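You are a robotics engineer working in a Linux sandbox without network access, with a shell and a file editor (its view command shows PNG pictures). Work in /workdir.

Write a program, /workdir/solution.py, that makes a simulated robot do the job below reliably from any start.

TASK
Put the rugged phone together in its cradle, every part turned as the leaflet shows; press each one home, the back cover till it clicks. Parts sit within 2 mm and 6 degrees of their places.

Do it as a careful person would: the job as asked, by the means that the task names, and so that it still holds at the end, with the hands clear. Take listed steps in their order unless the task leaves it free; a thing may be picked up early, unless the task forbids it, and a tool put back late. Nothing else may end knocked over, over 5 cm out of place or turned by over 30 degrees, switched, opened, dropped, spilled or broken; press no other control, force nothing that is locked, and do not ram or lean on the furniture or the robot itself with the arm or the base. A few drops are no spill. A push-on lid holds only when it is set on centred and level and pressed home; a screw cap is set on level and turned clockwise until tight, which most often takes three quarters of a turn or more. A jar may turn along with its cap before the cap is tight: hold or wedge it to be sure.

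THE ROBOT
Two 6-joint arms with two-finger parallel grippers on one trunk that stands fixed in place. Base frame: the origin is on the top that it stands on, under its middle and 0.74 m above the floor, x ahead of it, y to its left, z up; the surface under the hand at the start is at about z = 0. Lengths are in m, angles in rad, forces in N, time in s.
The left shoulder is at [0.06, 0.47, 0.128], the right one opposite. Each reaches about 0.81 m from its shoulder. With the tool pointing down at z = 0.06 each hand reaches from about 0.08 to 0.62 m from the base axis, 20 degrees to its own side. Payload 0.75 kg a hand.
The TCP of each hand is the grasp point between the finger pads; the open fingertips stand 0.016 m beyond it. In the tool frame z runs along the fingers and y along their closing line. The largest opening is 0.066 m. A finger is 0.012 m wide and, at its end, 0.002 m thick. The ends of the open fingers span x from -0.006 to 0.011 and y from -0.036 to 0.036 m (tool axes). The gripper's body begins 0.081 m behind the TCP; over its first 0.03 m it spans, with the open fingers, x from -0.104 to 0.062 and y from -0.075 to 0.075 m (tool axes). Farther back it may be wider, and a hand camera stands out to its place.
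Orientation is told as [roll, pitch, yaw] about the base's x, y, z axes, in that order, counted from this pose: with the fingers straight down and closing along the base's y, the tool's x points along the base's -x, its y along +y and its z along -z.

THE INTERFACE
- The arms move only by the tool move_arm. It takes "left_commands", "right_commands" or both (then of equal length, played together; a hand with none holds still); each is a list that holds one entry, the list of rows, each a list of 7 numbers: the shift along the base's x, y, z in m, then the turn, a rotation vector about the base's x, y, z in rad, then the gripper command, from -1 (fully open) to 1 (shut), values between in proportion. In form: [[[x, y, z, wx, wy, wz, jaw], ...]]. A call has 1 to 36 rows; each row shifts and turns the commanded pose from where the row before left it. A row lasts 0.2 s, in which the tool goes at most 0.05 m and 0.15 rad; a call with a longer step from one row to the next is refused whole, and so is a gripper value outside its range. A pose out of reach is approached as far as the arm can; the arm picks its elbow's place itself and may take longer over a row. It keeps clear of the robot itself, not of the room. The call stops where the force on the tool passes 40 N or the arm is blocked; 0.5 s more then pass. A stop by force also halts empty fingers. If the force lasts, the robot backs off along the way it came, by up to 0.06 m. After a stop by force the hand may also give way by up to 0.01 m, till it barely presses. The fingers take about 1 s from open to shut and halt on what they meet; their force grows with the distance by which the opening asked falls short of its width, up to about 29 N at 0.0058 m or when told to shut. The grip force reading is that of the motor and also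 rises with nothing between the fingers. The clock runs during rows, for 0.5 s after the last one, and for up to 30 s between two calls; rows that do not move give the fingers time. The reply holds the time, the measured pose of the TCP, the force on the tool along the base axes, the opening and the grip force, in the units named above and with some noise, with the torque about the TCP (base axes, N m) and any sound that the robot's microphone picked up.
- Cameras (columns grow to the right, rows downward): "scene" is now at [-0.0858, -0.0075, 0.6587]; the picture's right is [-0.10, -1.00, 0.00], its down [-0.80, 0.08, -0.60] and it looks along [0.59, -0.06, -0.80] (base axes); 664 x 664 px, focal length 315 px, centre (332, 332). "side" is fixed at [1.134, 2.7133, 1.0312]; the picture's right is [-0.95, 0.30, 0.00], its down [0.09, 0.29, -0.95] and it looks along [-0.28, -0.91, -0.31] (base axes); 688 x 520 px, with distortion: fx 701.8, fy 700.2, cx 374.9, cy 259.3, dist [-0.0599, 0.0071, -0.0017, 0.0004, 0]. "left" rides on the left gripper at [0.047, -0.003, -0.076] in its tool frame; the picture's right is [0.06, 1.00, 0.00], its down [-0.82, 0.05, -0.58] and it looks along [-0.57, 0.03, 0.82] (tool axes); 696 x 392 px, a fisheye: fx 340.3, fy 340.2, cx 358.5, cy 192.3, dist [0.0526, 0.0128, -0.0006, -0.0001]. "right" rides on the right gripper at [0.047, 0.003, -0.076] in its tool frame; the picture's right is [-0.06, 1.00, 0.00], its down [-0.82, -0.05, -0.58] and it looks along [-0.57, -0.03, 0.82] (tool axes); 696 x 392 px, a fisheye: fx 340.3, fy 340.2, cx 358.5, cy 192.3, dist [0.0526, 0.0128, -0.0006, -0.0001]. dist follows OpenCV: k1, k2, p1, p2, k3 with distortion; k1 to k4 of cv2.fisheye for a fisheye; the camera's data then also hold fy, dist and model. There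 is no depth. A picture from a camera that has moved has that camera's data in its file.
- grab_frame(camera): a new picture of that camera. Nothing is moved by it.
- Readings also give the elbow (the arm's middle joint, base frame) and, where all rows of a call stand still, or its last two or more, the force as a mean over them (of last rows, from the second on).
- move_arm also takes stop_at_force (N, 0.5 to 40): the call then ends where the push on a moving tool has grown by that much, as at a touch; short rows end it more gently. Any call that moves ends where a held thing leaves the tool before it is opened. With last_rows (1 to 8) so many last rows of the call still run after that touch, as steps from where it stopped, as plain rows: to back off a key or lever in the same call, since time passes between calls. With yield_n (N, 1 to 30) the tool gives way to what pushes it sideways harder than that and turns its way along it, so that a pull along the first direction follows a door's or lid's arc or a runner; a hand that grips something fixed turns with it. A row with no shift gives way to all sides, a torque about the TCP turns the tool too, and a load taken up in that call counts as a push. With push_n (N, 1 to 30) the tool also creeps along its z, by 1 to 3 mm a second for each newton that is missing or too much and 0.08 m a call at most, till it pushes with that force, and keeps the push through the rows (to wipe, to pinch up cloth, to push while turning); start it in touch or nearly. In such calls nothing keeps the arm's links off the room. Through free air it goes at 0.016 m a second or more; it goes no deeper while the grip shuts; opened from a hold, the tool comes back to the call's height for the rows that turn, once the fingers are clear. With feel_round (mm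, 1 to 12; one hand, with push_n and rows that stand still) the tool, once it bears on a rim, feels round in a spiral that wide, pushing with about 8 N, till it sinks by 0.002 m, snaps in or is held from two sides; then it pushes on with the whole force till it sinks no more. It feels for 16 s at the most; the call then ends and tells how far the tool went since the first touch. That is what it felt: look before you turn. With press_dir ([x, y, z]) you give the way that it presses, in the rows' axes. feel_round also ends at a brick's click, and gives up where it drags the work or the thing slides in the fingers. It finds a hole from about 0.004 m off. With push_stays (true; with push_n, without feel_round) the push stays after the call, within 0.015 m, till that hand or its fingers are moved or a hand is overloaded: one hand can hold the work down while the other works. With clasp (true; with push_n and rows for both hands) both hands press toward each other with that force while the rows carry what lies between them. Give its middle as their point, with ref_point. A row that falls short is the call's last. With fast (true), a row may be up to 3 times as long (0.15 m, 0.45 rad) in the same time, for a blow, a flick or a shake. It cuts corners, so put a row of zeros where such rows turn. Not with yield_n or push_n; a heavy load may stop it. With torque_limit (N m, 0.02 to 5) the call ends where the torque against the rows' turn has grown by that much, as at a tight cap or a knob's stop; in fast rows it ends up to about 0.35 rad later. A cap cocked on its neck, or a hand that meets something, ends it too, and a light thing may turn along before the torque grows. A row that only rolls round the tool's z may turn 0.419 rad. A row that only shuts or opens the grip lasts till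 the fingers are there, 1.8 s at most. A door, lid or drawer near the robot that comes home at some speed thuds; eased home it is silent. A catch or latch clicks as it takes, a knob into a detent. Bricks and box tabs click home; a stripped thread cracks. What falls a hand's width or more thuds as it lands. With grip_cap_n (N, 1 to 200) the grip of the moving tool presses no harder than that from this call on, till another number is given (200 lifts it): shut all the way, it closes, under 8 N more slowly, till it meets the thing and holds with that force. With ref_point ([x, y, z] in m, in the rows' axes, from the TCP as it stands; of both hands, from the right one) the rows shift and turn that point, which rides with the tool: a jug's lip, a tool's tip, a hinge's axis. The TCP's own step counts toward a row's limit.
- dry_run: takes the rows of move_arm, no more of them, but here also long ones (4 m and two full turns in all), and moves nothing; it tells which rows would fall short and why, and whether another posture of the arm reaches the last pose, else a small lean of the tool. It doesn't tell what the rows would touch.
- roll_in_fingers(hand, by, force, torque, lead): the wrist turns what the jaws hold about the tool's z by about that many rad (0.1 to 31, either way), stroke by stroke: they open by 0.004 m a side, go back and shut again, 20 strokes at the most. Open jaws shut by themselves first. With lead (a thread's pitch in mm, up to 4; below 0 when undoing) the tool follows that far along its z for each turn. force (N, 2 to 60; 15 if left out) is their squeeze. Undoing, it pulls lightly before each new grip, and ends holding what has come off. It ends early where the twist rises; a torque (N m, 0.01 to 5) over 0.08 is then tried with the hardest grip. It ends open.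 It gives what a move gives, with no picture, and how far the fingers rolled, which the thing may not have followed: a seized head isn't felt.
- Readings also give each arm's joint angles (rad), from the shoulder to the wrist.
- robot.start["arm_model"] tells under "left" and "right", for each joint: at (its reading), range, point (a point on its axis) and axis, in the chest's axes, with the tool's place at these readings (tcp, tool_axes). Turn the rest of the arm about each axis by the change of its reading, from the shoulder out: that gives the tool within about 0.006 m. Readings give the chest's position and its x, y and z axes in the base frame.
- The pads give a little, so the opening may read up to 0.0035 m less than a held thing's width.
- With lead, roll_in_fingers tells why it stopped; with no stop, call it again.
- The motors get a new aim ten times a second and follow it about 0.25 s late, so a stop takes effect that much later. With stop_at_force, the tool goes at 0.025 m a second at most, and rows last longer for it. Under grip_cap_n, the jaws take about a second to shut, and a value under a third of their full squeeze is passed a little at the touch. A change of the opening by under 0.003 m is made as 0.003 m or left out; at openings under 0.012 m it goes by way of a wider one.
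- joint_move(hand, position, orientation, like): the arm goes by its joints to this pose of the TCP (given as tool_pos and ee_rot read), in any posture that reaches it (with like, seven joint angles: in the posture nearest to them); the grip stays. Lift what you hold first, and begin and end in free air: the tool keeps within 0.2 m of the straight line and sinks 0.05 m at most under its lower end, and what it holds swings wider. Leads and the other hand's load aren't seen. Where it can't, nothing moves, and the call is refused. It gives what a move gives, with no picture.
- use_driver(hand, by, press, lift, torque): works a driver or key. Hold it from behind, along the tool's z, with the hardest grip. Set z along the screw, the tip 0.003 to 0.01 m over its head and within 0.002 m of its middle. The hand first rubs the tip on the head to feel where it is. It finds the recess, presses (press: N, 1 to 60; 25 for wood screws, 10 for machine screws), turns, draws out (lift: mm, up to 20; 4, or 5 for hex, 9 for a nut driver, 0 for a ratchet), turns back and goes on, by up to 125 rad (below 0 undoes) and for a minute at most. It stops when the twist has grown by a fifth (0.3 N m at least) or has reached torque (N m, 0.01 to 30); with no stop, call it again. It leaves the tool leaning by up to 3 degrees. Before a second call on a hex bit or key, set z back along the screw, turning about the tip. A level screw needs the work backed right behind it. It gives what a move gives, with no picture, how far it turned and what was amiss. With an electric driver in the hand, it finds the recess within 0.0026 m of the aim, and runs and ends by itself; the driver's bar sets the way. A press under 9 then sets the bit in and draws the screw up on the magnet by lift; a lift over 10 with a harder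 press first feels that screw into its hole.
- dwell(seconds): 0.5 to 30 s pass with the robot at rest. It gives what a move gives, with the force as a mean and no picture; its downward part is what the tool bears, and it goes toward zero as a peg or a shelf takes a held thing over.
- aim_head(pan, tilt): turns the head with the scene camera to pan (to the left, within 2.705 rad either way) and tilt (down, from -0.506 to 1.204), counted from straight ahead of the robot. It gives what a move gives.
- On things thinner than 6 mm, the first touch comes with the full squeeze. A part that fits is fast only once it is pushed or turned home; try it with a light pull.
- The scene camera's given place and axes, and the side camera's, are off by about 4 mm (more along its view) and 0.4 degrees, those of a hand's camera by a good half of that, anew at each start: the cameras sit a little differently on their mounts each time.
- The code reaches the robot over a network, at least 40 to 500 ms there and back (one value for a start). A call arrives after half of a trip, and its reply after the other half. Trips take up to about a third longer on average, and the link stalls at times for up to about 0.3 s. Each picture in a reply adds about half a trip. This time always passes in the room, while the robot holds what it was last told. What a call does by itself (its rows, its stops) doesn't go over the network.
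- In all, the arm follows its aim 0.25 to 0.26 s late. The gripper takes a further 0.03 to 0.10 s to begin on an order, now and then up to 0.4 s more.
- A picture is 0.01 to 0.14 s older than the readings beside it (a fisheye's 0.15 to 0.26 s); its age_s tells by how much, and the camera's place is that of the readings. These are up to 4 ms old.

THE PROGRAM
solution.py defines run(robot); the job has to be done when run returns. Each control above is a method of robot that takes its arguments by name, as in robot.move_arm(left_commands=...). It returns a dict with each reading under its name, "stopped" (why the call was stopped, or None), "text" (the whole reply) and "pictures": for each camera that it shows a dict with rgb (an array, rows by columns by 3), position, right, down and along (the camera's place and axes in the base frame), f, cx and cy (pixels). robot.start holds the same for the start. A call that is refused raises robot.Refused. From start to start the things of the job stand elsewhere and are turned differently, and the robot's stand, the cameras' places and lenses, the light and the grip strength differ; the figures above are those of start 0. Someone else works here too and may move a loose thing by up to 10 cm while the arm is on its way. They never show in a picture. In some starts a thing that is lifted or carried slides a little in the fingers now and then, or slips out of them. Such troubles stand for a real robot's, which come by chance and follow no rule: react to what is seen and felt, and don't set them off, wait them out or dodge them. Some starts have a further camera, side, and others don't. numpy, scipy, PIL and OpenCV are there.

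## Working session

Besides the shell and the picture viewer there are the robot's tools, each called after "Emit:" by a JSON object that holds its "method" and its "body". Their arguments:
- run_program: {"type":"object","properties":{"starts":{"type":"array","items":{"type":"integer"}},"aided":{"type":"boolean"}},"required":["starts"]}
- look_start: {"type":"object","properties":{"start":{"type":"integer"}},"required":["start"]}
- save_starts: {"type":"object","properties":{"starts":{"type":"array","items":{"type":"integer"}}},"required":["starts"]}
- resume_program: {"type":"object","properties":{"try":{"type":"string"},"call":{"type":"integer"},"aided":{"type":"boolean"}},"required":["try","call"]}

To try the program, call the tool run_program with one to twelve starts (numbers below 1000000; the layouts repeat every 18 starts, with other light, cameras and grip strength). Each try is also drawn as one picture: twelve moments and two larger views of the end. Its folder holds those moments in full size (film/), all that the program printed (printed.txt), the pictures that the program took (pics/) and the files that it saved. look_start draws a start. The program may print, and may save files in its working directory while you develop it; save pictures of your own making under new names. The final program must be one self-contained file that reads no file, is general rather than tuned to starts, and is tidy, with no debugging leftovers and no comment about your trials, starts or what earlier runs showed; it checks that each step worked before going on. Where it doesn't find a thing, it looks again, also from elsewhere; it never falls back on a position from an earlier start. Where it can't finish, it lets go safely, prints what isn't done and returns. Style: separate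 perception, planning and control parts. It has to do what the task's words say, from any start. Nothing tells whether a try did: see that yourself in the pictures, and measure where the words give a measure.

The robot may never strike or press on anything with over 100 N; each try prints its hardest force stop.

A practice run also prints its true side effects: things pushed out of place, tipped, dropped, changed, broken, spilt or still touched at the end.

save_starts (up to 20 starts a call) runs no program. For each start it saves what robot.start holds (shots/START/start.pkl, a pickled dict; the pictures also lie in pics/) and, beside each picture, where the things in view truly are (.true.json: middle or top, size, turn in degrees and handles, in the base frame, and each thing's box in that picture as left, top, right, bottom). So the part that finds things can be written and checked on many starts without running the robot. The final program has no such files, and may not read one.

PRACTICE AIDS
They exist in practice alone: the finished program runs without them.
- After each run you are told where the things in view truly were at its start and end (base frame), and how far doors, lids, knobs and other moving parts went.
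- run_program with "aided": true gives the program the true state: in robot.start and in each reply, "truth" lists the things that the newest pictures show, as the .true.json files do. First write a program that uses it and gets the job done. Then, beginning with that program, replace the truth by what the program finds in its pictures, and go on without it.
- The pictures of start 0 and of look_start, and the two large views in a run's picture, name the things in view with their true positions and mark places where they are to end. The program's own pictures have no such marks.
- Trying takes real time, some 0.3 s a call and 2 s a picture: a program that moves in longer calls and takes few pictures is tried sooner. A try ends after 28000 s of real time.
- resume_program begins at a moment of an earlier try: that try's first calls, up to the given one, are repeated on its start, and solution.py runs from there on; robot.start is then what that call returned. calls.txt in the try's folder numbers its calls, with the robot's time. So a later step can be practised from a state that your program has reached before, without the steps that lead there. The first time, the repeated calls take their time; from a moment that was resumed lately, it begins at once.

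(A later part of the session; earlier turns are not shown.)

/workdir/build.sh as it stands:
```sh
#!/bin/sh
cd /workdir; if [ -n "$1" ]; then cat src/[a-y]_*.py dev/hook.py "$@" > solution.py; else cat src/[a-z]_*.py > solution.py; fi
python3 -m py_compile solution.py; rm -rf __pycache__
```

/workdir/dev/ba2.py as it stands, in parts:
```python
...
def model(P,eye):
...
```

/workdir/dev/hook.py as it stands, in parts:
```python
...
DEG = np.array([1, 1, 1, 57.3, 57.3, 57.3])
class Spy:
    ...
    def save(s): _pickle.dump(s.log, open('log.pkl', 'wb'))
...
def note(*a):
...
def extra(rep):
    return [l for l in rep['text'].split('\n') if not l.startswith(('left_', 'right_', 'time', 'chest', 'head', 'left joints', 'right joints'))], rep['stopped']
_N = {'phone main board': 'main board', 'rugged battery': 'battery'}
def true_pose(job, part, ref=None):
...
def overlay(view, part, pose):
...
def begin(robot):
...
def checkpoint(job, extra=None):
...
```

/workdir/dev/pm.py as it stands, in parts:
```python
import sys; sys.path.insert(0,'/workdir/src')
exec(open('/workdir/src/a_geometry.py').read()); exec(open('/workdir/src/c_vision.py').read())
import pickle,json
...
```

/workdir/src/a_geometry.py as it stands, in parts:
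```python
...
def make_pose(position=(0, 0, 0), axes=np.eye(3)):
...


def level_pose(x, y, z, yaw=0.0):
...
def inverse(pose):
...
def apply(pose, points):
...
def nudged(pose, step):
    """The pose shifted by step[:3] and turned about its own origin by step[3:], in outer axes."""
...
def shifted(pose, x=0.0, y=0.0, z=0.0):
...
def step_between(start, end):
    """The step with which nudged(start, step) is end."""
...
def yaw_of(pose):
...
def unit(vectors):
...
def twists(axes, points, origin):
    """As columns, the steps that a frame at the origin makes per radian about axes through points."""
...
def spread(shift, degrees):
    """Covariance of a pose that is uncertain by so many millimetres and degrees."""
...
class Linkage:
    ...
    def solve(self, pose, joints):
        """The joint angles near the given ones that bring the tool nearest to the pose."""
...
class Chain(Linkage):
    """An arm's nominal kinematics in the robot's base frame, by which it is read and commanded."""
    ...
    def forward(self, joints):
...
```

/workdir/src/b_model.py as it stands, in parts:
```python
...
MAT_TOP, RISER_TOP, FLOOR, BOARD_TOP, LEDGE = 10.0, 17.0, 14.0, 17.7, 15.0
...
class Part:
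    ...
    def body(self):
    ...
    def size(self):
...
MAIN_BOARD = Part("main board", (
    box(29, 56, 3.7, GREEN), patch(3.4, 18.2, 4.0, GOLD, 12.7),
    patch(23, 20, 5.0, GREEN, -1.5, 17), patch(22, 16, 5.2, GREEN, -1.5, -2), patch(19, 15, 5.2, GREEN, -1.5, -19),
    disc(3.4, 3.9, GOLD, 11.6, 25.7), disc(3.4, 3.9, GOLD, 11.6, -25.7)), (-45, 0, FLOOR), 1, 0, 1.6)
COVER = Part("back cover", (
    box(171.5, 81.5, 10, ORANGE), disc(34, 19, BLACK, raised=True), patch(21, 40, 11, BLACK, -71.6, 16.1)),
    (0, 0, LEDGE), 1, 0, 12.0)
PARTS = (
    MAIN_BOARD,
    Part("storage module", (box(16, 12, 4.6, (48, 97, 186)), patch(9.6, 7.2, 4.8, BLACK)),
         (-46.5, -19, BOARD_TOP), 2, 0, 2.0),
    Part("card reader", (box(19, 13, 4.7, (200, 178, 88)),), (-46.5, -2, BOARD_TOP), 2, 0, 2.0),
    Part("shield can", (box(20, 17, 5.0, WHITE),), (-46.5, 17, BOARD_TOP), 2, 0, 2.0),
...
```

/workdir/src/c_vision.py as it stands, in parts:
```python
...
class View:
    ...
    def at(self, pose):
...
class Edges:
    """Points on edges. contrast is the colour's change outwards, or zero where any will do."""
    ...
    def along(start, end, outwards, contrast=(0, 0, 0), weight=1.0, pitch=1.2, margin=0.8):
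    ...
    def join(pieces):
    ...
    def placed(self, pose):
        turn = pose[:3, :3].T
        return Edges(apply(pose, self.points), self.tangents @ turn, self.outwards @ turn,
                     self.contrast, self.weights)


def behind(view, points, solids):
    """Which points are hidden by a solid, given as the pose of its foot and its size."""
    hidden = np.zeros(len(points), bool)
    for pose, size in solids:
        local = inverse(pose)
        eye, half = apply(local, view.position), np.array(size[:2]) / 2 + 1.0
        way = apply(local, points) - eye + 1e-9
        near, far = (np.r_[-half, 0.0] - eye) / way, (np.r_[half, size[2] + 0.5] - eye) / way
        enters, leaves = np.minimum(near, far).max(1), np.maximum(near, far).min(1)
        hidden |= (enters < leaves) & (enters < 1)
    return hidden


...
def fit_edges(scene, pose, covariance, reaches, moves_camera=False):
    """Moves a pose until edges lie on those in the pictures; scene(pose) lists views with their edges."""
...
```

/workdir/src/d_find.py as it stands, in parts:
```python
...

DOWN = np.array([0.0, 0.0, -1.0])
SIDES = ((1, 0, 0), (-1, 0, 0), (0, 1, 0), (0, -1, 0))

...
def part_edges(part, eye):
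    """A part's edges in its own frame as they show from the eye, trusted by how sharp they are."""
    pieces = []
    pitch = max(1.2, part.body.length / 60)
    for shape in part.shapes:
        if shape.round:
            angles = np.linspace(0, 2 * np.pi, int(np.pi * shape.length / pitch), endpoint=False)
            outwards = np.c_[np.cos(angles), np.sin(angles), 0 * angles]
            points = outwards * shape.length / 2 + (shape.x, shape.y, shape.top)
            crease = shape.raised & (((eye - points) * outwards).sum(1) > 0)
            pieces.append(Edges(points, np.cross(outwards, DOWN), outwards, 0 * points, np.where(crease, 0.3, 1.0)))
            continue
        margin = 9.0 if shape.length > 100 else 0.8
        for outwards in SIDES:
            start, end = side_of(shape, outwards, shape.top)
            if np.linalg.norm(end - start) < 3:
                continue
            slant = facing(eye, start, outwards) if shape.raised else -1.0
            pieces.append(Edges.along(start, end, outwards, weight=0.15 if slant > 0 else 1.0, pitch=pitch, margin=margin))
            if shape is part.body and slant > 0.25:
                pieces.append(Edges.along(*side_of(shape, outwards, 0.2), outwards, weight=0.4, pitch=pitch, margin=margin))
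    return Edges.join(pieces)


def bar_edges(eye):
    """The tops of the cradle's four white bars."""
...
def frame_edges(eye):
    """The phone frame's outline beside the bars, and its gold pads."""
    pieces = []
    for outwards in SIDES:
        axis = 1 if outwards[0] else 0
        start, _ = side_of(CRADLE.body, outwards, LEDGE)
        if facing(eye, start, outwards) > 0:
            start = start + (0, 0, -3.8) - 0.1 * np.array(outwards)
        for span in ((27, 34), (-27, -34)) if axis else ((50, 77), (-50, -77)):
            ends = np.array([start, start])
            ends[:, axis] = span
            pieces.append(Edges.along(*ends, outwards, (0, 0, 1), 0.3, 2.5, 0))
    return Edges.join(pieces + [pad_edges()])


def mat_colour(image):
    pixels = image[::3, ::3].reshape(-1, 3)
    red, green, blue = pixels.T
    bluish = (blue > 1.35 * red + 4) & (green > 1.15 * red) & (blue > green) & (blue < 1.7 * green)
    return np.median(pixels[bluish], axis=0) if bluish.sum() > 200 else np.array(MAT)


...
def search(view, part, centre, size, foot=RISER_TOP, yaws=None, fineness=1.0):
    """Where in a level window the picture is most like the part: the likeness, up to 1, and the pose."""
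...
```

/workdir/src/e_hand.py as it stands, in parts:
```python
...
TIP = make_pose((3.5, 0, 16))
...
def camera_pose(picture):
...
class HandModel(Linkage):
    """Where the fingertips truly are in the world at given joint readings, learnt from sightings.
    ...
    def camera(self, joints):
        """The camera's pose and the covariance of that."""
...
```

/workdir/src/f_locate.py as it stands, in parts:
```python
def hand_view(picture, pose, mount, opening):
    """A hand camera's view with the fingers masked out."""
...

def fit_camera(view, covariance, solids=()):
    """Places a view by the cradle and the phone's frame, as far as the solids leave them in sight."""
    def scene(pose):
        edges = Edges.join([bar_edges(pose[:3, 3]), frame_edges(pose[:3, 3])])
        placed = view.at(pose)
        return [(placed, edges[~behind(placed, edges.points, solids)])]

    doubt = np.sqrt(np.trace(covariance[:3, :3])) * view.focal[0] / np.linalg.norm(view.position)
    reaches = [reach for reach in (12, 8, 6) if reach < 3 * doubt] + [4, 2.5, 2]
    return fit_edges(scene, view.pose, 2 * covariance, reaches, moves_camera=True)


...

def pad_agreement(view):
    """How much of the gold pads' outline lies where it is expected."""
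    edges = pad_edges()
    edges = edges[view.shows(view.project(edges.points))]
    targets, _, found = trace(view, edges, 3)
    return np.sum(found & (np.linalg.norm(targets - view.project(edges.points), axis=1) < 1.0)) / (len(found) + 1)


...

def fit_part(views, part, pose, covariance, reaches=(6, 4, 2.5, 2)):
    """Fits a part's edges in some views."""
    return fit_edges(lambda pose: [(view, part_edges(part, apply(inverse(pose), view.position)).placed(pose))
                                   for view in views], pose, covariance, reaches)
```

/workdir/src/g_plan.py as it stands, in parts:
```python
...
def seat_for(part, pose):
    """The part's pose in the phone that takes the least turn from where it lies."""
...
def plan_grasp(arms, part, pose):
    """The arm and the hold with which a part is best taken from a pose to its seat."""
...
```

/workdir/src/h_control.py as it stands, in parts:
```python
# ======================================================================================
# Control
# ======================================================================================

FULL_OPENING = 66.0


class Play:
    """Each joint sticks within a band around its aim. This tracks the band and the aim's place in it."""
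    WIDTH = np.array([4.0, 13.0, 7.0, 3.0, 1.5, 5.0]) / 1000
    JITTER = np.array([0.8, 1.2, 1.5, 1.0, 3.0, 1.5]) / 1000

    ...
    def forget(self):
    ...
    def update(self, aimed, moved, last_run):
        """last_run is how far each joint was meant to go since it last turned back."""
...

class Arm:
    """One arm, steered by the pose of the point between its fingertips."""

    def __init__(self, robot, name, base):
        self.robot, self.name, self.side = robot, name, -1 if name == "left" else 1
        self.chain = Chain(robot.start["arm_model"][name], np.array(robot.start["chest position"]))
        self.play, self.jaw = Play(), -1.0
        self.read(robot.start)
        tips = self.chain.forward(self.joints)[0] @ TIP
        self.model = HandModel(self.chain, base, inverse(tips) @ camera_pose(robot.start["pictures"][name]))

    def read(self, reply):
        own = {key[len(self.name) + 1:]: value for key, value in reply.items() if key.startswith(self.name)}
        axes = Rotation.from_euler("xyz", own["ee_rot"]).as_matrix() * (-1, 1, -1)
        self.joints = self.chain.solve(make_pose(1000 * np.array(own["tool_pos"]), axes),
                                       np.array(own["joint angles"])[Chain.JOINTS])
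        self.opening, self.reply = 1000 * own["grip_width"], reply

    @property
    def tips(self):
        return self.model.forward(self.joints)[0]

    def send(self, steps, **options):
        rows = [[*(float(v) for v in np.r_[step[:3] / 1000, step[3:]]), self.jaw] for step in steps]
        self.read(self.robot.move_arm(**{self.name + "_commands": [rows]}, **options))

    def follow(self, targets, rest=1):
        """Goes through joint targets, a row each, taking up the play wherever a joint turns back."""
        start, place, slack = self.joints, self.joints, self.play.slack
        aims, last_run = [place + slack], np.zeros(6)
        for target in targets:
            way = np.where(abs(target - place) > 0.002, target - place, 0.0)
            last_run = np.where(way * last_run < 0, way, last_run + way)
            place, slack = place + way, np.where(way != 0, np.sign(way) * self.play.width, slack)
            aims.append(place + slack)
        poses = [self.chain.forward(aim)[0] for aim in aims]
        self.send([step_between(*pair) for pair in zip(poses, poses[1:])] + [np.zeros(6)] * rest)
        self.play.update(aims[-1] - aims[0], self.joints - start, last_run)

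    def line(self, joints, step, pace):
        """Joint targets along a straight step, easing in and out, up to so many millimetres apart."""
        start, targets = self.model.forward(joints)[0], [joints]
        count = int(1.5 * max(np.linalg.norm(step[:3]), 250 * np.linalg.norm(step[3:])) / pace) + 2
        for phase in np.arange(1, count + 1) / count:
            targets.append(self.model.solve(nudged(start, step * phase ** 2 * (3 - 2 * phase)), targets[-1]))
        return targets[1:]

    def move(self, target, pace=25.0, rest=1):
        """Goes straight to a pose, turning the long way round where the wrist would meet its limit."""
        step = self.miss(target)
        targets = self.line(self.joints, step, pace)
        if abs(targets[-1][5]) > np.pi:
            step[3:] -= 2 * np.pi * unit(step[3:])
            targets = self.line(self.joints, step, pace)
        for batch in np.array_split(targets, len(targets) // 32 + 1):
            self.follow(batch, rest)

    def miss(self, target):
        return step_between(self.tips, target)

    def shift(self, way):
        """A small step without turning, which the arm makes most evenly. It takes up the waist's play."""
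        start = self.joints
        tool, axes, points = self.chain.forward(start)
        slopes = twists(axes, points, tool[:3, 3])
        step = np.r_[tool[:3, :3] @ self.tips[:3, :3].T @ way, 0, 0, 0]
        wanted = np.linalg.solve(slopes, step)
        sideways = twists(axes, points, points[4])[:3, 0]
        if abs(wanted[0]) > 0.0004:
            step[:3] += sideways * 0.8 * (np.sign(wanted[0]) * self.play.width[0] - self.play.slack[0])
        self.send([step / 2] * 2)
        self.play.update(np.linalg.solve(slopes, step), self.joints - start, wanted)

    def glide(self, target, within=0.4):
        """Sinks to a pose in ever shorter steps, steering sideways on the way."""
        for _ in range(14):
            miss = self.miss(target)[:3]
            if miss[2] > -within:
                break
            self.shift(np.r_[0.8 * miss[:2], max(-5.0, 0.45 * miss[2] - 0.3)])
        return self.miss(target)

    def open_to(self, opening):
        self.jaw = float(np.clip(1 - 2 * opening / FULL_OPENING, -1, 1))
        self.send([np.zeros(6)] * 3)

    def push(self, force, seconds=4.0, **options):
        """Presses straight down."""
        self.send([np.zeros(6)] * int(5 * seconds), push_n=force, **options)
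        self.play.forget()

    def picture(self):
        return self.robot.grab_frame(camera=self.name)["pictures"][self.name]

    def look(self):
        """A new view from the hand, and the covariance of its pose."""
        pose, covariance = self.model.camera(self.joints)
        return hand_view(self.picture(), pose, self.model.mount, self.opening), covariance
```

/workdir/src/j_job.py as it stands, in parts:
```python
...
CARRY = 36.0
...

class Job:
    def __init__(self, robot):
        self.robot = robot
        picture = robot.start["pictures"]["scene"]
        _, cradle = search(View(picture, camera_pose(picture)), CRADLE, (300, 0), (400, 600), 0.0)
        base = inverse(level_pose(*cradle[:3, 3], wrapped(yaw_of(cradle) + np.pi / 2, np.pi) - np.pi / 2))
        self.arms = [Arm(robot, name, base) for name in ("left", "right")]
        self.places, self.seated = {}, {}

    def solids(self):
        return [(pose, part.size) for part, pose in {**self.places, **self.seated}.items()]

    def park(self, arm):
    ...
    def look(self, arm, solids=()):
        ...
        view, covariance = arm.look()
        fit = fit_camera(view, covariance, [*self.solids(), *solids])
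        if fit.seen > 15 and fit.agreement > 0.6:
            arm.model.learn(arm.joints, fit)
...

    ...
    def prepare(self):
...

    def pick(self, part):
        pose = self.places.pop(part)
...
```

View /tmp/a.png

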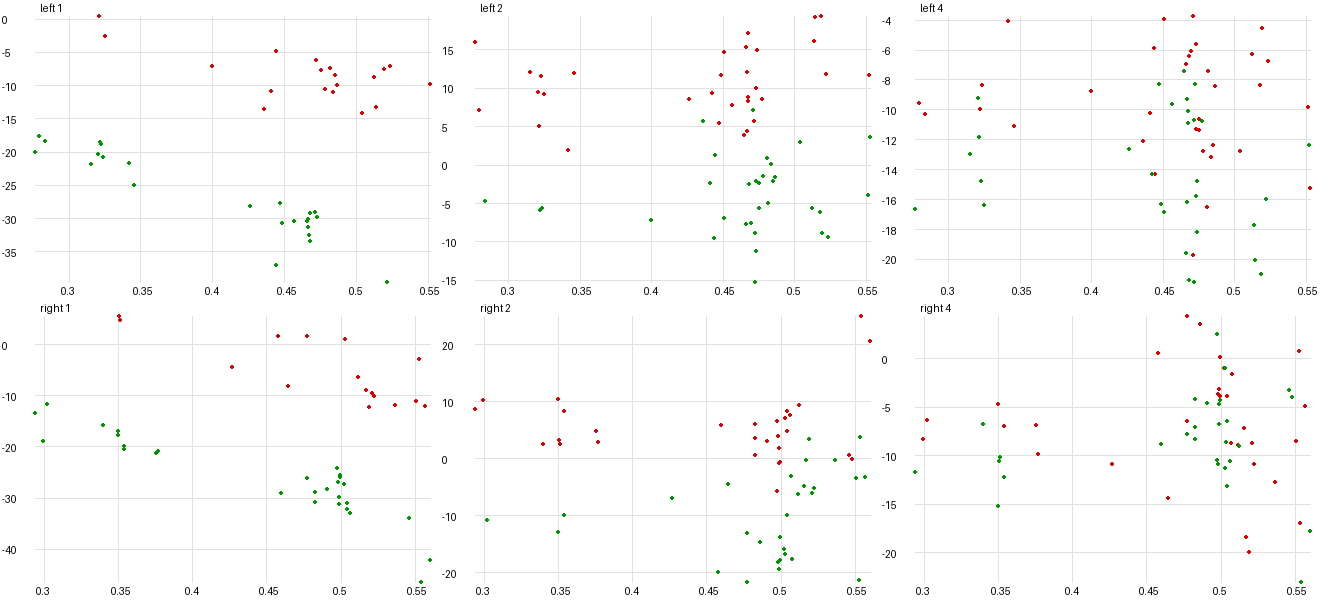

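```bash
cd /workdir; python3 - <<'EOF'
import pickle
L=pickle.load(open('runs/013_start0/log.pkl','rb')); r=L[111][2]; print([k for k in r]); print(r['text'])
EOF
python3 - <<'EOF'
import re
p='/workdir/src/h_control.py'; s=open(p).read()
i=s.index('class Arm:')
s=s[:i]+'''class Arm:
    """One arm, steered by the pose of the point between its fingertips."""
    STIFFNESS = np.array([52.0, 330.0, 175.0, 50.0, 90.0, 50.0]) * 1000

    def __init__(self, robot, name, base):
        self.robot, self.name, self.side = robot, name, -1 if name == "left" else 1
        self.chain = Chain(robot.start["arm_model"][name], np.array(robot.start["chest position"]))
        self.play, self.jaw, self.snaps, self.load = Play(), -1.0, 0, np.zeros(6)
        self.read(robot.start)
        tips = self.chain.forward(self.joints)[0] @ TIP
        self.model = HandModel(self.chain, base, inverse(tips) @ camera_pose(robot.start["pictures"][name]))

    def read(self, reply):
        own = {key[len(self.name) + 1:]: value for key, value in reply.items() if key.startswith(self.name)}
        axes = Rotation.from_euler("xyz", own["ee_rot"]).as_matrix() * (-1, 1, -1)
        self.joints = self.chain.solve(make_pose(1000 * np.array(own["tool_pos"]), axes),
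                                       np.array(own["joint angles"])[Chain.JOINTS])
        self.opening, self.support = 1000 * own["grip_width"], own.get("mean force", own["force"])[2]
        self.reply = reply

    @property
    def tips(self):
        return self.model.forward(self.joints)[0]

    def miss(self, target):
        return step_between(self.tips, target)

    def send(self, steps):
        """Plays steps, given in the base's axes, and counts the snaps that are heard meanwhile."""
        rows = [[*(float(v) for v in np.r_[step[:3] / 1000, step[3:]]), self.jaw] for step in steps]
        reply = self.robot.move_arm(**{self.name + "_commands": [rows]})
        self.read(reply)
        heard = " ".join(line for line in reply["text"].splitlines() if line.startswith("heard"))
        self.snaps += heard.count("snap") + heard.count("click")
        if reply["stopped"]:
            self.play.forget()
            self.load = np.zeros(6)
            raise Setback(f"the {self.name} arm was stopped: {reply['stopped']}")

    def aim(self, joints, slack):
        """What the motors have to aim at for the joints to stand there against their weight."""
        points = self.chain.forward(joints)[2]
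        reach = np.linalg.norm((points[4] - points[1])[:2])
        return joints + slack + np.array([0, 13 - 0.06 * reach, -15, 0, 0, 0]) / 1000

    def steer(self, aims, rest):
        poses = [self.chain.forward(aim)[0] for aim in aims]
        self.send([step_between(*pair) for pair in zip(poses, poses[1:])] + [np.zeros(6)] * rest)

    def follow(self, targets, rest):
        """Goes through joint targets, a row each, taking up the play wherever a joint turns back."""
        start, place, slack = self.joints, self.joints, self.play.slack
        aims, last_run = [self.aim(place, slack)], np.zeros(6)
        for target in targets:
            way = np.where(abs(target - place) > 0.002, target - place, 0.0)
            last_run = np.where(way * last_run < 0, way, last_run + way)
            place, slack = place + way, np.where(way != 0, np.sign(way) * self.play.width, slack)
            aims.append(self.aim(place, slack))
        self.steer(aims, rest)
        self.play.update(place + slack - start - self.play.slack, self.joints - start, last_run)

    def line(self, step, pace):
        """Joint targets along a straight step, easing in and out, up to so many millimetres apart."""
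        start, targets = self.tips, [self.joints]
        count = int(1.5 * max(np.linalg.norm(step[:3]), 250 * np.linalg.norm(step[3:])) / pace) + 2
        for phase in np.arange(1, count + 1) / count:
            targets.append(self.model.solve(nudged(start, step * phase ** 2 * (3 - 2 * phase)), targets[-1]))
        return targets[1:]

    def move(self, target, pace=25.0, rest=1):
        """Goes straight to a pose, turning the long way round where the wrist would meet its limit."""
        step = self.miss(target)
        targets = self.line(step, pace)
        if abs(targets[-1][5]) > np.pi:
            step[3:] -= 2 * np.pi * unit(step[3:])
            targets = self.line(step, pace)
        for batch in np.array_split(targets, len(targets) // 32 + 1):
            self.follow(batch, rest)

    def rise(self, height, rest=1):
        self.move(shifted(self.tips, z=height - self.tips[2, 3]), 6.0, rest)

    def slopes(self):
        """The level directions out from the shoulder and round it, and the joints' rates for those and up."""
        tips, axes, points = self.model.forward(self.joints)
        outwards = unit((points[4] - points[1]) * (1, 1, 0))
        ways = np.array([outwards, np.cross(UP, outwards), UP])
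        return ways, np.linalg.solve(twists(axes, points, tips[:3, 3]), np.r_[ways.T, np.zeros((3, 3))]).T

    def cone(self):
        """The least and most way outwards per way down at which neither shoulder nor elbow turns back."""
        outwards, _, up = self.slopes()[1]
        bounds = up[1:3] / outwards[1:3]
        return max([-0.6, *bounds[bounds < 0]]), min([0.6, *bounds[bounds > 0]])

    def shift(self, sideways, down):
        """A small step without turning, which the arm makes most evenly. It takes up the waist's play."""
        start, (ways, rates) = self.joints, self.slopes()
        way = np.array([np.clip(ways[0, :2] @ sideways, *sorted(down * np.array(self.cone()))), ways[1, :2] @ sideways, -down])
        wanted = way @ rates
        if abs(wanted[0]) > 0.0003:
            way[1] += 0.7 * (np.sign(wanted[0]) * self.play.width[0] - self.play.slack[0]) / rates[1, 0]
        turn = self.chain.forward(start)[0][:3, :3] @ self.tips[:3, :3].T
        self.send([np.r_[turn @ (way @ ways), 0, 0, 0] / 2] * 2)
        self.play.update(way @ rates, self.joints - start, wanted)

    def slant(self):
        """The level part, per way down, of the descent that leaves most room to steer."""
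        return self.slopes()[0][0, :2] * np.mean(self.cone())

    def glide(self, target, within=0.3):
        """Sinks to a pose in ever shorter steps, steering sideways on the way."""
        for _ in range(24):
            miss = self.miss(target)[:3]
            if miss[2] > -within:
                break
            down, slant = min(5.0, 0.25 - 0.4 * miss[2]), self.slant()
            astray = miss[:2] + slant * miss[2]
            self.shift(slant * down + astray * np.clip(abs(astray), 0.5, 0.9), down)
            TRACE.append(self.miss(target))
        return self.miss(target)

    def lean(self, force):
        """Winds the joints up so that the fingertips, resting on something, press straight down."""
        tips, axes, points = self.model.forward(self.joints)
        load = -force * twists(axes, points, tips[:3, 3])[2] / self.STIFFNESS
        aims = self.aim(self.joints, self.play.slack) + np.linspace(self.load, load, 4)
        self.load = load
        self.steer(aims, rest=3)

    def open_to(self, opening):
        self.jaw = float(np.clip(1 - 2 * opening / FULL_OPENING, -1, 1))
        self.send([np.zeros(6)] * 3)

    def picture(self):
        return self.robot.grab_frame(camera=self.name)["pictures"][self.name]

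    def look(self):
        """A new view from the hand, and the covariance of its pose."""
        pose, covariance = self.model.camera(self.joints)
        return hand_view(self.picture(), pose, self.model.mount, self.opening), covariance


'''
s=s.replace('''FULL_OPENING = 66.0

''','''FULL_OPENING = 66.0


class Setback(Exception):
    """A step that did not work out and may be tried again."""

''')
open(p,'w').write(s)

p='/workdir/src/a_geometry.py'; s=open(p).read()
s=s.replace('''# ======================================================================================


def rotation(vector)''','''# ======================================================================================

UP = np.array([0.0, 0.0, 1.0])


def rotation(vector)''')
open(p,'w').write(s)

p='/workdir/src/c_vision.py'; s=open(p).read()
s=s.replace('def behind(view, points, solids):','def behind(eye, points, solids):').replace('''        eye, half = apply(local, view.position), np.array(size[:2]) / 2 + 1.0
        way = apply(local, points) - eye + 1e-9
        near, far = (np.r_[-half, 0.0] - eye) / way, (np.r_[half, size[2] + 0.5] - eye) / way''','''        origin, half = apply(local, eye), np.array(size[:2]) / 2 + 1.0
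        way = apply(local, points) - origin + 1e-9
        near, far = (np.r_[-half, 0.0] - origin) / way, (np.r_[half, size[2] + 0.5] - origin) / way''')
s=s.replace('''                     self.contrast, self.weights)
''','''                     self.contrast, self.weights)

    def in_sight(self, eye, solids):
        return self[~behind(eye, self.points, solids)]
''')
open(p,'w').write(s)

p='/workdir/src/d_find.py'; s=open(p).read()
s=s.replace('DOWN = np.array([0.0, 0.0, -1.0])\n','').replace('np.cross(outwards, DOWN)','np.cross(UP, outwards)')
s=s.replace('''    """The phone frame's outline beside the bars, and its gold pads."""
    pieces = []
''','''    """The phone frame's outline beside the bars, the inside of its long rims, and its gold pads."""
    pieces = []
    for side in (1, -1):
        y, z = (36.75, FLOOR) if side * eye[1] < 36.75 else (36.9, 17.2)
        pieces.append(Edges.along((-58, side * y, z), (42, side * y, z), (0, side, 0), (-1, -1, -1), 0.5, 2.5))
''')
s=s.replace('''def mat_colour(image):''','''def phone_edges(eye, seated):
    """The edges of the frame and of the parts that sit in it, in the frame's own axes."""
    solids = {part: (pose, part.size) for part, pose in seated.items()}
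    pieces = [frame_edges(eye).in_sight(eye, solids.values())]
    for part, pose in seated.items():
        edges = part_edges(part, apply(inverse(pose), eye)).placed(pose)
        edges.weights = 0.3 * edges.weights
        pieces.append(edges.in_sight(eye, [solid for other, solid in solids.items() if other is not part]))
    return Edges.join(pieces)


def mat_colour(image):''')
open(p,'w').write(s)

p='/workdir/src/f_locate.py'; s=open(p).read()
s=s.replace('''def fit_camera(view, covariance, solids=()):
    """Places a view by the cradle and the phone's frame, as far as the solids leave them in sight."""
    def scene(pose):
        edges = Edges.join([bar_edges(pose[:3, 3]), frame_edges(pose[:3, 3])])
        placed = view.at(pose)
        return [(placed, edges[~behind(placed, edges.points, solids)])]
''','''def fit_camera(view, covariance, solids=(), untouched=True):
    """Places a view by the cradle's bars and, while it lies untouched between them, the phone's frame."""
    def scene(pose):
        eye = pose[:3, 3]
        edges = Edges.join([bar_edges(eye), frame_edges(eye)]) if untouched else bar_edges(eye)
        return [(view.at(pose), edges.in_sight(eye, solids))]
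''')
s=s.replace('''def pad_agreement(view):''','''def fit_phone(view, pose, seated, solids):
    """Fits the phone, which can slide a little in its cradle."""
    def scene(pose):
        edges = phone_edges(apply(inverse(pose), view.position), seated).placed(pose)
        return [(view, edges.in_sight(view.position, solids))]

    return fit_edges(scene, pose, spread((0.8, 0.8, 0.25), (0.08, 0.08, 0.5)), (6, 4, 2.5, 2))


def pad_agreement(view):''')
s=s.replace('''def fit_part(views, part, pose, covariance, reaches=(6, 4, 2.5, 2)):
    """Fits a part's edges in some views."""
    return fit_edges(lambda pose: [(view, part_edges(part, apply(inverse(pose), view.position)).placed(pose))
                                   for view in views], pose, covariance, reaches)''','''def fit_part(views, part, pose, covariance, solids=(), reaches=(6, 4, 2.5, 2)):
    """Fits a part's edges in some views."""
    def scene(pose):
        return [(view, part_edges(part, apply(inverse(pose), view.position)).placed(pose).in_sight(view.position, solids))
                for view in views]

    return fit_edges(scene, pose, covariance, reaches)''')
open(p,'w').write(s)
EOF
tail -c 200 src/f_locate.py | od -c | tail -3
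```

```text
['stopped', 'text', 'time', 'left_tool_pos', 'left_ee_rot', 'left_force', 'left_mean force', 'left_ft_torque', 'left_grip_width', 'left_finger_force', 'left_joint angles', 'left_elbow', 'right_tool_pos', 'right_ee_rot', 'right_force', 'right_mean force', 'right_ft_torque', 'right_grip_width', 'right_finger_force', 'right_joint angles', 'right_elbow', "left joints allow a turn about the tool's z of", 'chest position', 'chest axes', 'head pan, tilt', 'heard', 'truth', 'pictures']
time: 255.3
left_tool_pos: [0.2945, 0.0662, 0.0355]
left_ee_rot: [-0.019, 0.016, 0.051]
left_force: [-4.9, 5.8, 21.0]
left_mean force: [-4.32, 6.24, 19.89]
left_ft_torque: [0.24, 0.22, 0.01]
left_grip_width: 0.015
left_finger_force: 29.0
left_joint angles: [1.035, 0.492, 0.0, 1.524, 0.026, 1.117, 1.075]
left_elbow: [0.1591, 0.303, 0.364]
right_tool_pos: [0.309, -0.3111, 0.2083]
right_ee_rot: [0.042, -0.003, 0.07]
right_force: [0.4, 0.7, 0.3]
right_mean force: [0.07, 0.03, 0.03]
right_ft_torque: [0.01, 0.01, -0.02]
right_grip_width: 0.066
right_finger_force: 0.1
right_joint angles: [0.543, -0.223, 0.0, 1.88, 0.037, 1.464, 0.468]
right_elbow: [0.053, -0.4738, 0.4339]
left joints allow a turn about the tool's z of: [4.014, -1.92]
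chest position: [0.0001, 0.0001, 0.1282]
chest axes: [[1.0, 0.0, 0.0002], [0.0, 1.0, 0.0001], [-0.0002, -0.0001, 1.0]]
head pan, tilt: [-0.099, 0.93]
heard: snap
0000260       c   o   v   a   r   i   a   n   c   e   ,       r   e   a
0000300   c   h   e   s   )  \n  \n  \n
0000310
```

```bash
cd /workdir; python3 - <<'EOF'
p='/workdir/src/h_control.py'; s=open(p).read()
s=s.replace('''        heard = " ".join(line for line in reply["text"].splitlines() if line.startswith("heard"))
''','''        heard = str(reply.get("heard"))
''')
open(p,'w').write(s)
p='/workdir/src/j_job.py'; s=open(p).read()
i=s.index('class Setback'); j=s.index('class Job')
s=s[:i]+s[j:]
s=s.replace('self.places, self.seated = {}, {}','self.frame, self.places, self.seated = np.eye(4), {}, {}')
s=s.replace('''        return [(pose, part.size) for part, pose in {**self.places, **self.seated}.items()]
''','''        return ([(pose, part.size) for part, pose in self.places.items()]
                + [(self.frame @ pose, part.size) for part, pose in self.seated.items()])
''')
s=s.replace('fit = fit_camera(view, covariance, [*self.solids(), *solids])','fit = fit_camera(view, covariance, [*self.solids(), *solids], untouched=not self.places)')
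i=s.index('    def pick(self')
s=s[:i]+'''    def descend(self, arm, target, height, turn=0.012):
        """Comes down from a height over a pose, first getting the hand's turn right."""
        for lift in (height + 12, height):
            for _ in range(3):
                arm.move(shifted(target, *(-arm.slant() * lift), lift), pace=8)
                if lift == height or np.linalg.norm(arm.miss(target)[3:]) < turn:
                    break
        TRACE.clear(); TRACE.append(arm.miss(target))

    def pick(self, part):
        pose = self.places[part]
        arm, hold = plan_grasp(self.arms, part, pose)
        for other in self.arms:
            if other is not arm and other.tips[2, 3] < 150:
                other.rise(60)
                self.park(other)
        width = part.size[part.grip_axis]
        arm.jaw = float(np.clip(1 - 2 * (width + 14) / FULL_OPENING, -1, 1))
        note("pick", part.name, arm.name, hold[:3, 2], hold[:3, 0])
        arm.move(shifted(pose @ hold, z=40), rest=2)
        note("moved", arm.miss(shifted(pose @ hold, z=40)) * DEG)
        views = [self.look(arm)]
        likeness, pose = search(views[0], part, pose[:3, 3], (20, 20), pose[2, 3], yaw_of(pose) + np.radians(np.arange(-12, 13, 3)))
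        fit = fit_part(views, part, pose, spread((2, 2, 0.3), (0.1, 0.1, 4)))
        note("first", likeness, fit.seen, fit.agreement, fit.pose[:3, 3], np.degrees(yaw_of(fit.pose)))
        pose = fit.pose
        arm.move(shifted(pose @ hold, *(-arm.slant() * 20), 20), pace=8)
        TRACE.clear(); TRACE.append(arm.miss(pose @ hold))
        clear = part.size[2] - part.grip_height + 3
        note("glide", arm.glide(shifted(pose @ hold, *(-arm.slant() * clear), clear), 1.5) * DEG)
        views.append(self.look(arm))
        fit = fit_part(views, part, pose, spread((1, 1, 0.3), (0.1, 0.1, 2)))
        note("second", fit.seen, fit.agreement, fit.pose[:3, 3], np.degrees(yaw_of(fit.pose)))
        pose = fit.pose
        note("glide", arm.glide(pose @ hold, 0.5) * DEG); keep_trace(arm)
        arm.open_to(0)
        note("grip", arm.opening, width, arm.miss(pose @ hold) * DEG)
        del self.places[part]
        held = inverse(arm.tips) @ pose
        held[1, 3] = inverse(hold)[1, 3]
        if part.symmetry and part is not COVER:
            held[:3, :3] = hold[:3, :3].T
        arm.rise(arm.tips[2, 3] + CARRY - pose[2, 3], rest=2)
        held, _ = self.check_hold(arm, part, held)
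        return arm, held, seat_for(part, pose)

    def check_hold(self, arm, part, held):
        view = self.look(arm, [(arm.tips @ held, part.size)])
        fit = fit_part([view.at(arm.model.mount)], part, held, spread((1.0, 0.3, 0.5), (0.5, 2.0, 0.5)))
        note("hold", fit.seen, fit.agreement, fit.pose[:3, 3], step_between(held, fit.pose) * DEG)
        overlay(view.at(arm.model.mount), part, fit.pose)
        return fit.pose, view

    def track_phone(self, view, solids):
        fit = fit_phone(view, self.frame, self.seated, solids)
        note("phone", fit.seen, fit.agreement, step_between(np.eye(4), fit.pose) * DEG, np.sqrt(np.diag(fit.covariance)) * DEG)
        if fit.agreement < 0.5:
            return self.frame
        self.frame = level_pose(*fit.pose[:2, 3], 0.0, yaw_of(fit.pose))
        return fit.pose

    def place(self, arm, part, held, seat):
        arm.move(shifted(self.frame @ seat @ inverse(held), z=CARRY - seat[2, 3]), rest=2)
        for attempt in range(5):
            target = self.frame @ seat @ inverse(held)
            for _ in range(3):
                if np.linalg.norm(arm.miss(target)[3:]) > 0.3 / np.linalg.norm(part.size[:2] / 2):
                    arm.move(shifted(target, z=24), pace=8)
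                    note("turn", arm.miss(target) * DEG)
            arm.move(shifted(target, *(-arm.slant() * 11), 14), pace=8, rest=2)
            held, view = self.check_hold(arm, part, held)
            target = self.track_phone(view, [(arm.tips @ held, part.size)]) @ seat @ inverse(held)
            TRACE.clear(); TRACE.append(arm.miss(shifted(target, z=3)))
            arm.glide(shifted(target, z=3)); keep_trace(arm)
            miss = step_between(arm.tips @ held, target @ held)
            note("glide", miss * DEG)
            if np.abs(miss[:2]).max() < 0.45:
                break
            arm.rise(target[2, 3] + 24)
        idle, top, sent, snaps = arm.support, arm.tips[2, 3], 0.0, arm.snaps
        for _ in range(7):
            arm.shift(0.5 * arm.miss(target)[:2], 0.9)
            sent += 0.9
            note("sink", arm.miss(target) * DEG, arm.support - idle, arm.reply[arm.name + "_force"], extra(arm.reply))
            if sent - (top - arm.tips[2, 3]) > 2.0:
                break
        arm.shift(np.zeros(2), -(sent - (top - arm.tips[2, 3])))
        note("relaxed", arm.miss(target) * DEG, arm.support - idle)
        arm.open_to(part.size[part.grip_axis] + 5.5)
        note("released", arm.opening, arm.miss(target) * DEG, extra(arm.reply))
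        arm.rise(target[2, 3] + 16)
        note("risen", arm.miss(target) * DEG)
        self.inspect(arm, part, seat, hold=inverse(held))
        self.press(arm, part, seat, target)
        self.inspect(arm, part, seat, hold=inverse(held))
        self.seated[part] = seat

    def inspect(self, arm, part, seat, hold):
        arm.jaw = -1.0
        arm.move(shifted(self.frame @ seat @ hold, z=24), pace=8, rest=4)
        view = self.look(arm, [(self.frame @ seat, part.size)])
        pose = self.track_phone(view, [(self.frame @ seat, part.size)]) @ seat
        others = [(self.frame @ pose, other.size) for other, pose in self.seated.items() if other is not MAIN_BOARD]
        fit = fit_part([view], part, pose, spread((1.0, 1.0, 1.0), (3, 3, 3)), others)
        note("seated", fit.seen, fit.agreement, step_between(pose, fit.pose) * DEG, true_pose(self, part, seat))
        overlay(view, part, fit.pose)

    def press(self, arm, part, seat, target):
        top = MAIN_BOARD.body.top if part is MAIN_BOARD else part.size[2]
        spot = make_pose(apply(self.frame @ seat, (0, 0, top)), target[:3, :3])
        arm.jaw = 1.0
        arm.move(shifted(spot, *(-arm.slant() * 11), 13), pace=8, rest=3)
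        TRACE.clear(); TRACE.append(arm.miss(shifted(spot, z=2)))
        note("glide", arm.glide(shifted(spot, z=2), 0.5) * DEG, arm.opening); keep_trace(arm)
        idle = arm.support
        for force in (5, 10, 15, 20, 25, 30, 5, 0):
            arm.lean(force)
            note("lean", force, arm.miss(spot) * DEG, arm.support - idle, arm.reply[arm.name + "_mean force"], extra(arm.reply))
        arm.rise(spot[2, 3] + 12)


'''
open(p,'w').write(s)
p='/workdir/dev/hook.py'; s=open(p).read()
s+='''TRACE = []; TRACES = []
def keep_trace(arm):
    ways = arm.slopes()[0]; TRACES.append((SPY[0].n, arm.name, arm.cone(), np.array([np.r_[ways @ m[:3], m[3:]] for m in TRACE]))); _pickle.dump(TRACES, open('traces.pkl', 'wb'))
'''
s=s.replace("if not l.startswith(('left_', 'right_', 'time', 'chest', 'head', 'left joints', 'right joints'))], rep['stopped']","if not l.startswith(('left_', 'right_', 'time', 'chest', 'head ', 'left joints', 'right joints'))] or ''")
open(p,'w').write(s)
EOF
cat > dev/x5.py <<'EOF'
def run(robot):
    robot = begin(robot)
    try:
        job = Job(robot); job.prepare(); checkpoint(job)
        for part in PARTS[:14]:
            arm, held, seat = job.pick(part); checkpoint(job, (held, seat)); job.place(arm, part, held, seat); checkpoint(job)
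    except Exception: print(_tb.format_exc())
    robot.save()
EOF
./build.sh dev/x5.py
```

```text
(no output)
```

Emit:
{"method": "run_program", "body": {"starts": [0], "aided": true}}

```text
start 0: the program ran to its end; ended at 1483 s after 968 calls; force stops 0; side effects: none; picture: runs/017_start0/film.png
truly, at the start (base frame, m): phone main board middle [0.43, 0.185, 0.02], turned -82.0 degrees; earpiece middle [0.295, 0.245, 0.021], turned -15.0 degrees; earphone socket middle [0.27, -0.14, 0.021], turned -76.0 degrees; loudspeaker middle [0.34, -0.13, 0.021], turned -20.0 degrees; coin motor middle [0.43, -0.075, 0.021], turned -90.0 degrees; rugged battery middle [0.44, -0.005, 0.021], turned -85.0 degrees; shield can middle [0.455, 0.115, 0.02], turned -100.0 degrees; card reader middle [0.43, 0.065, 0.02], turned -78.0 degrees; storage module middle [0.45, 0.245, 0.02], turned -10.0 degrees; main camera middle [0.33, 0.17, 0.022], turned -75.0 degrees; wide camera middle [0.37, 0.235, 0.022], turned -102.0 degrees; front camera middle [0.265, 0.18, 0.021], turned -70.0 degrees; charging board middle [0.435, -0.135, 0.021], turned -100.0 degrees; back cover middle [0.332, -0.258, 0.02], turned -179.0 degrees; phone frame middle [0.31, 0.02, 0.014], turned -90.0 degrees; phone work board middle [0.355, 0.02, 0.009], turned -90.0 degrees
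truly, at the end (base frame, m): phone main board middle [0.309, 0.065, 0.017], turned -90.0 degrees; earpiece middle [0.283, 0.092, 0.018], turned -90.0 degrees; loudspeaker middle [0.325, -0.035, 0.018], turned -90.0 degrees; coin motor middle [0.293, -0.034, 0.018], turned -85.0 degrees; rugged battery middle [0.309, 0.012, 0.018], turned -90.0 degrees; shield can middle [0.326, 0.066, 0.021], turned -89.0 degrees; card reader middle [0.307, 0.066, 0.021], turned -90.0 degrees; storage module middle [0.29, 0.066, 0.021], turned -90.0 degrees; main camera middle [0.334, 0.092, 0.019], turned -90.0 degrees; wide camera middle [0.315, 0.092, 0.019], turned -90.0 degrees; front camera middle [0.299, 0.092, 0.018], turned -90.0 degrees; back cover middle [0.309, 0.02, 0.026], turned -90.0 degrees; phone frame middle [0.309, 0.02, 0.014], turned -90.0 degrees; phone work board middle [0.355, 0.02, 0.009], turned -90.0 degrees; yellow small plug middle [0.256, 0.401, 0.009], turned 90.0 degrees; blue flat plug middle [0.263, 0.439, 0.009], turned 90.0 degrees
```

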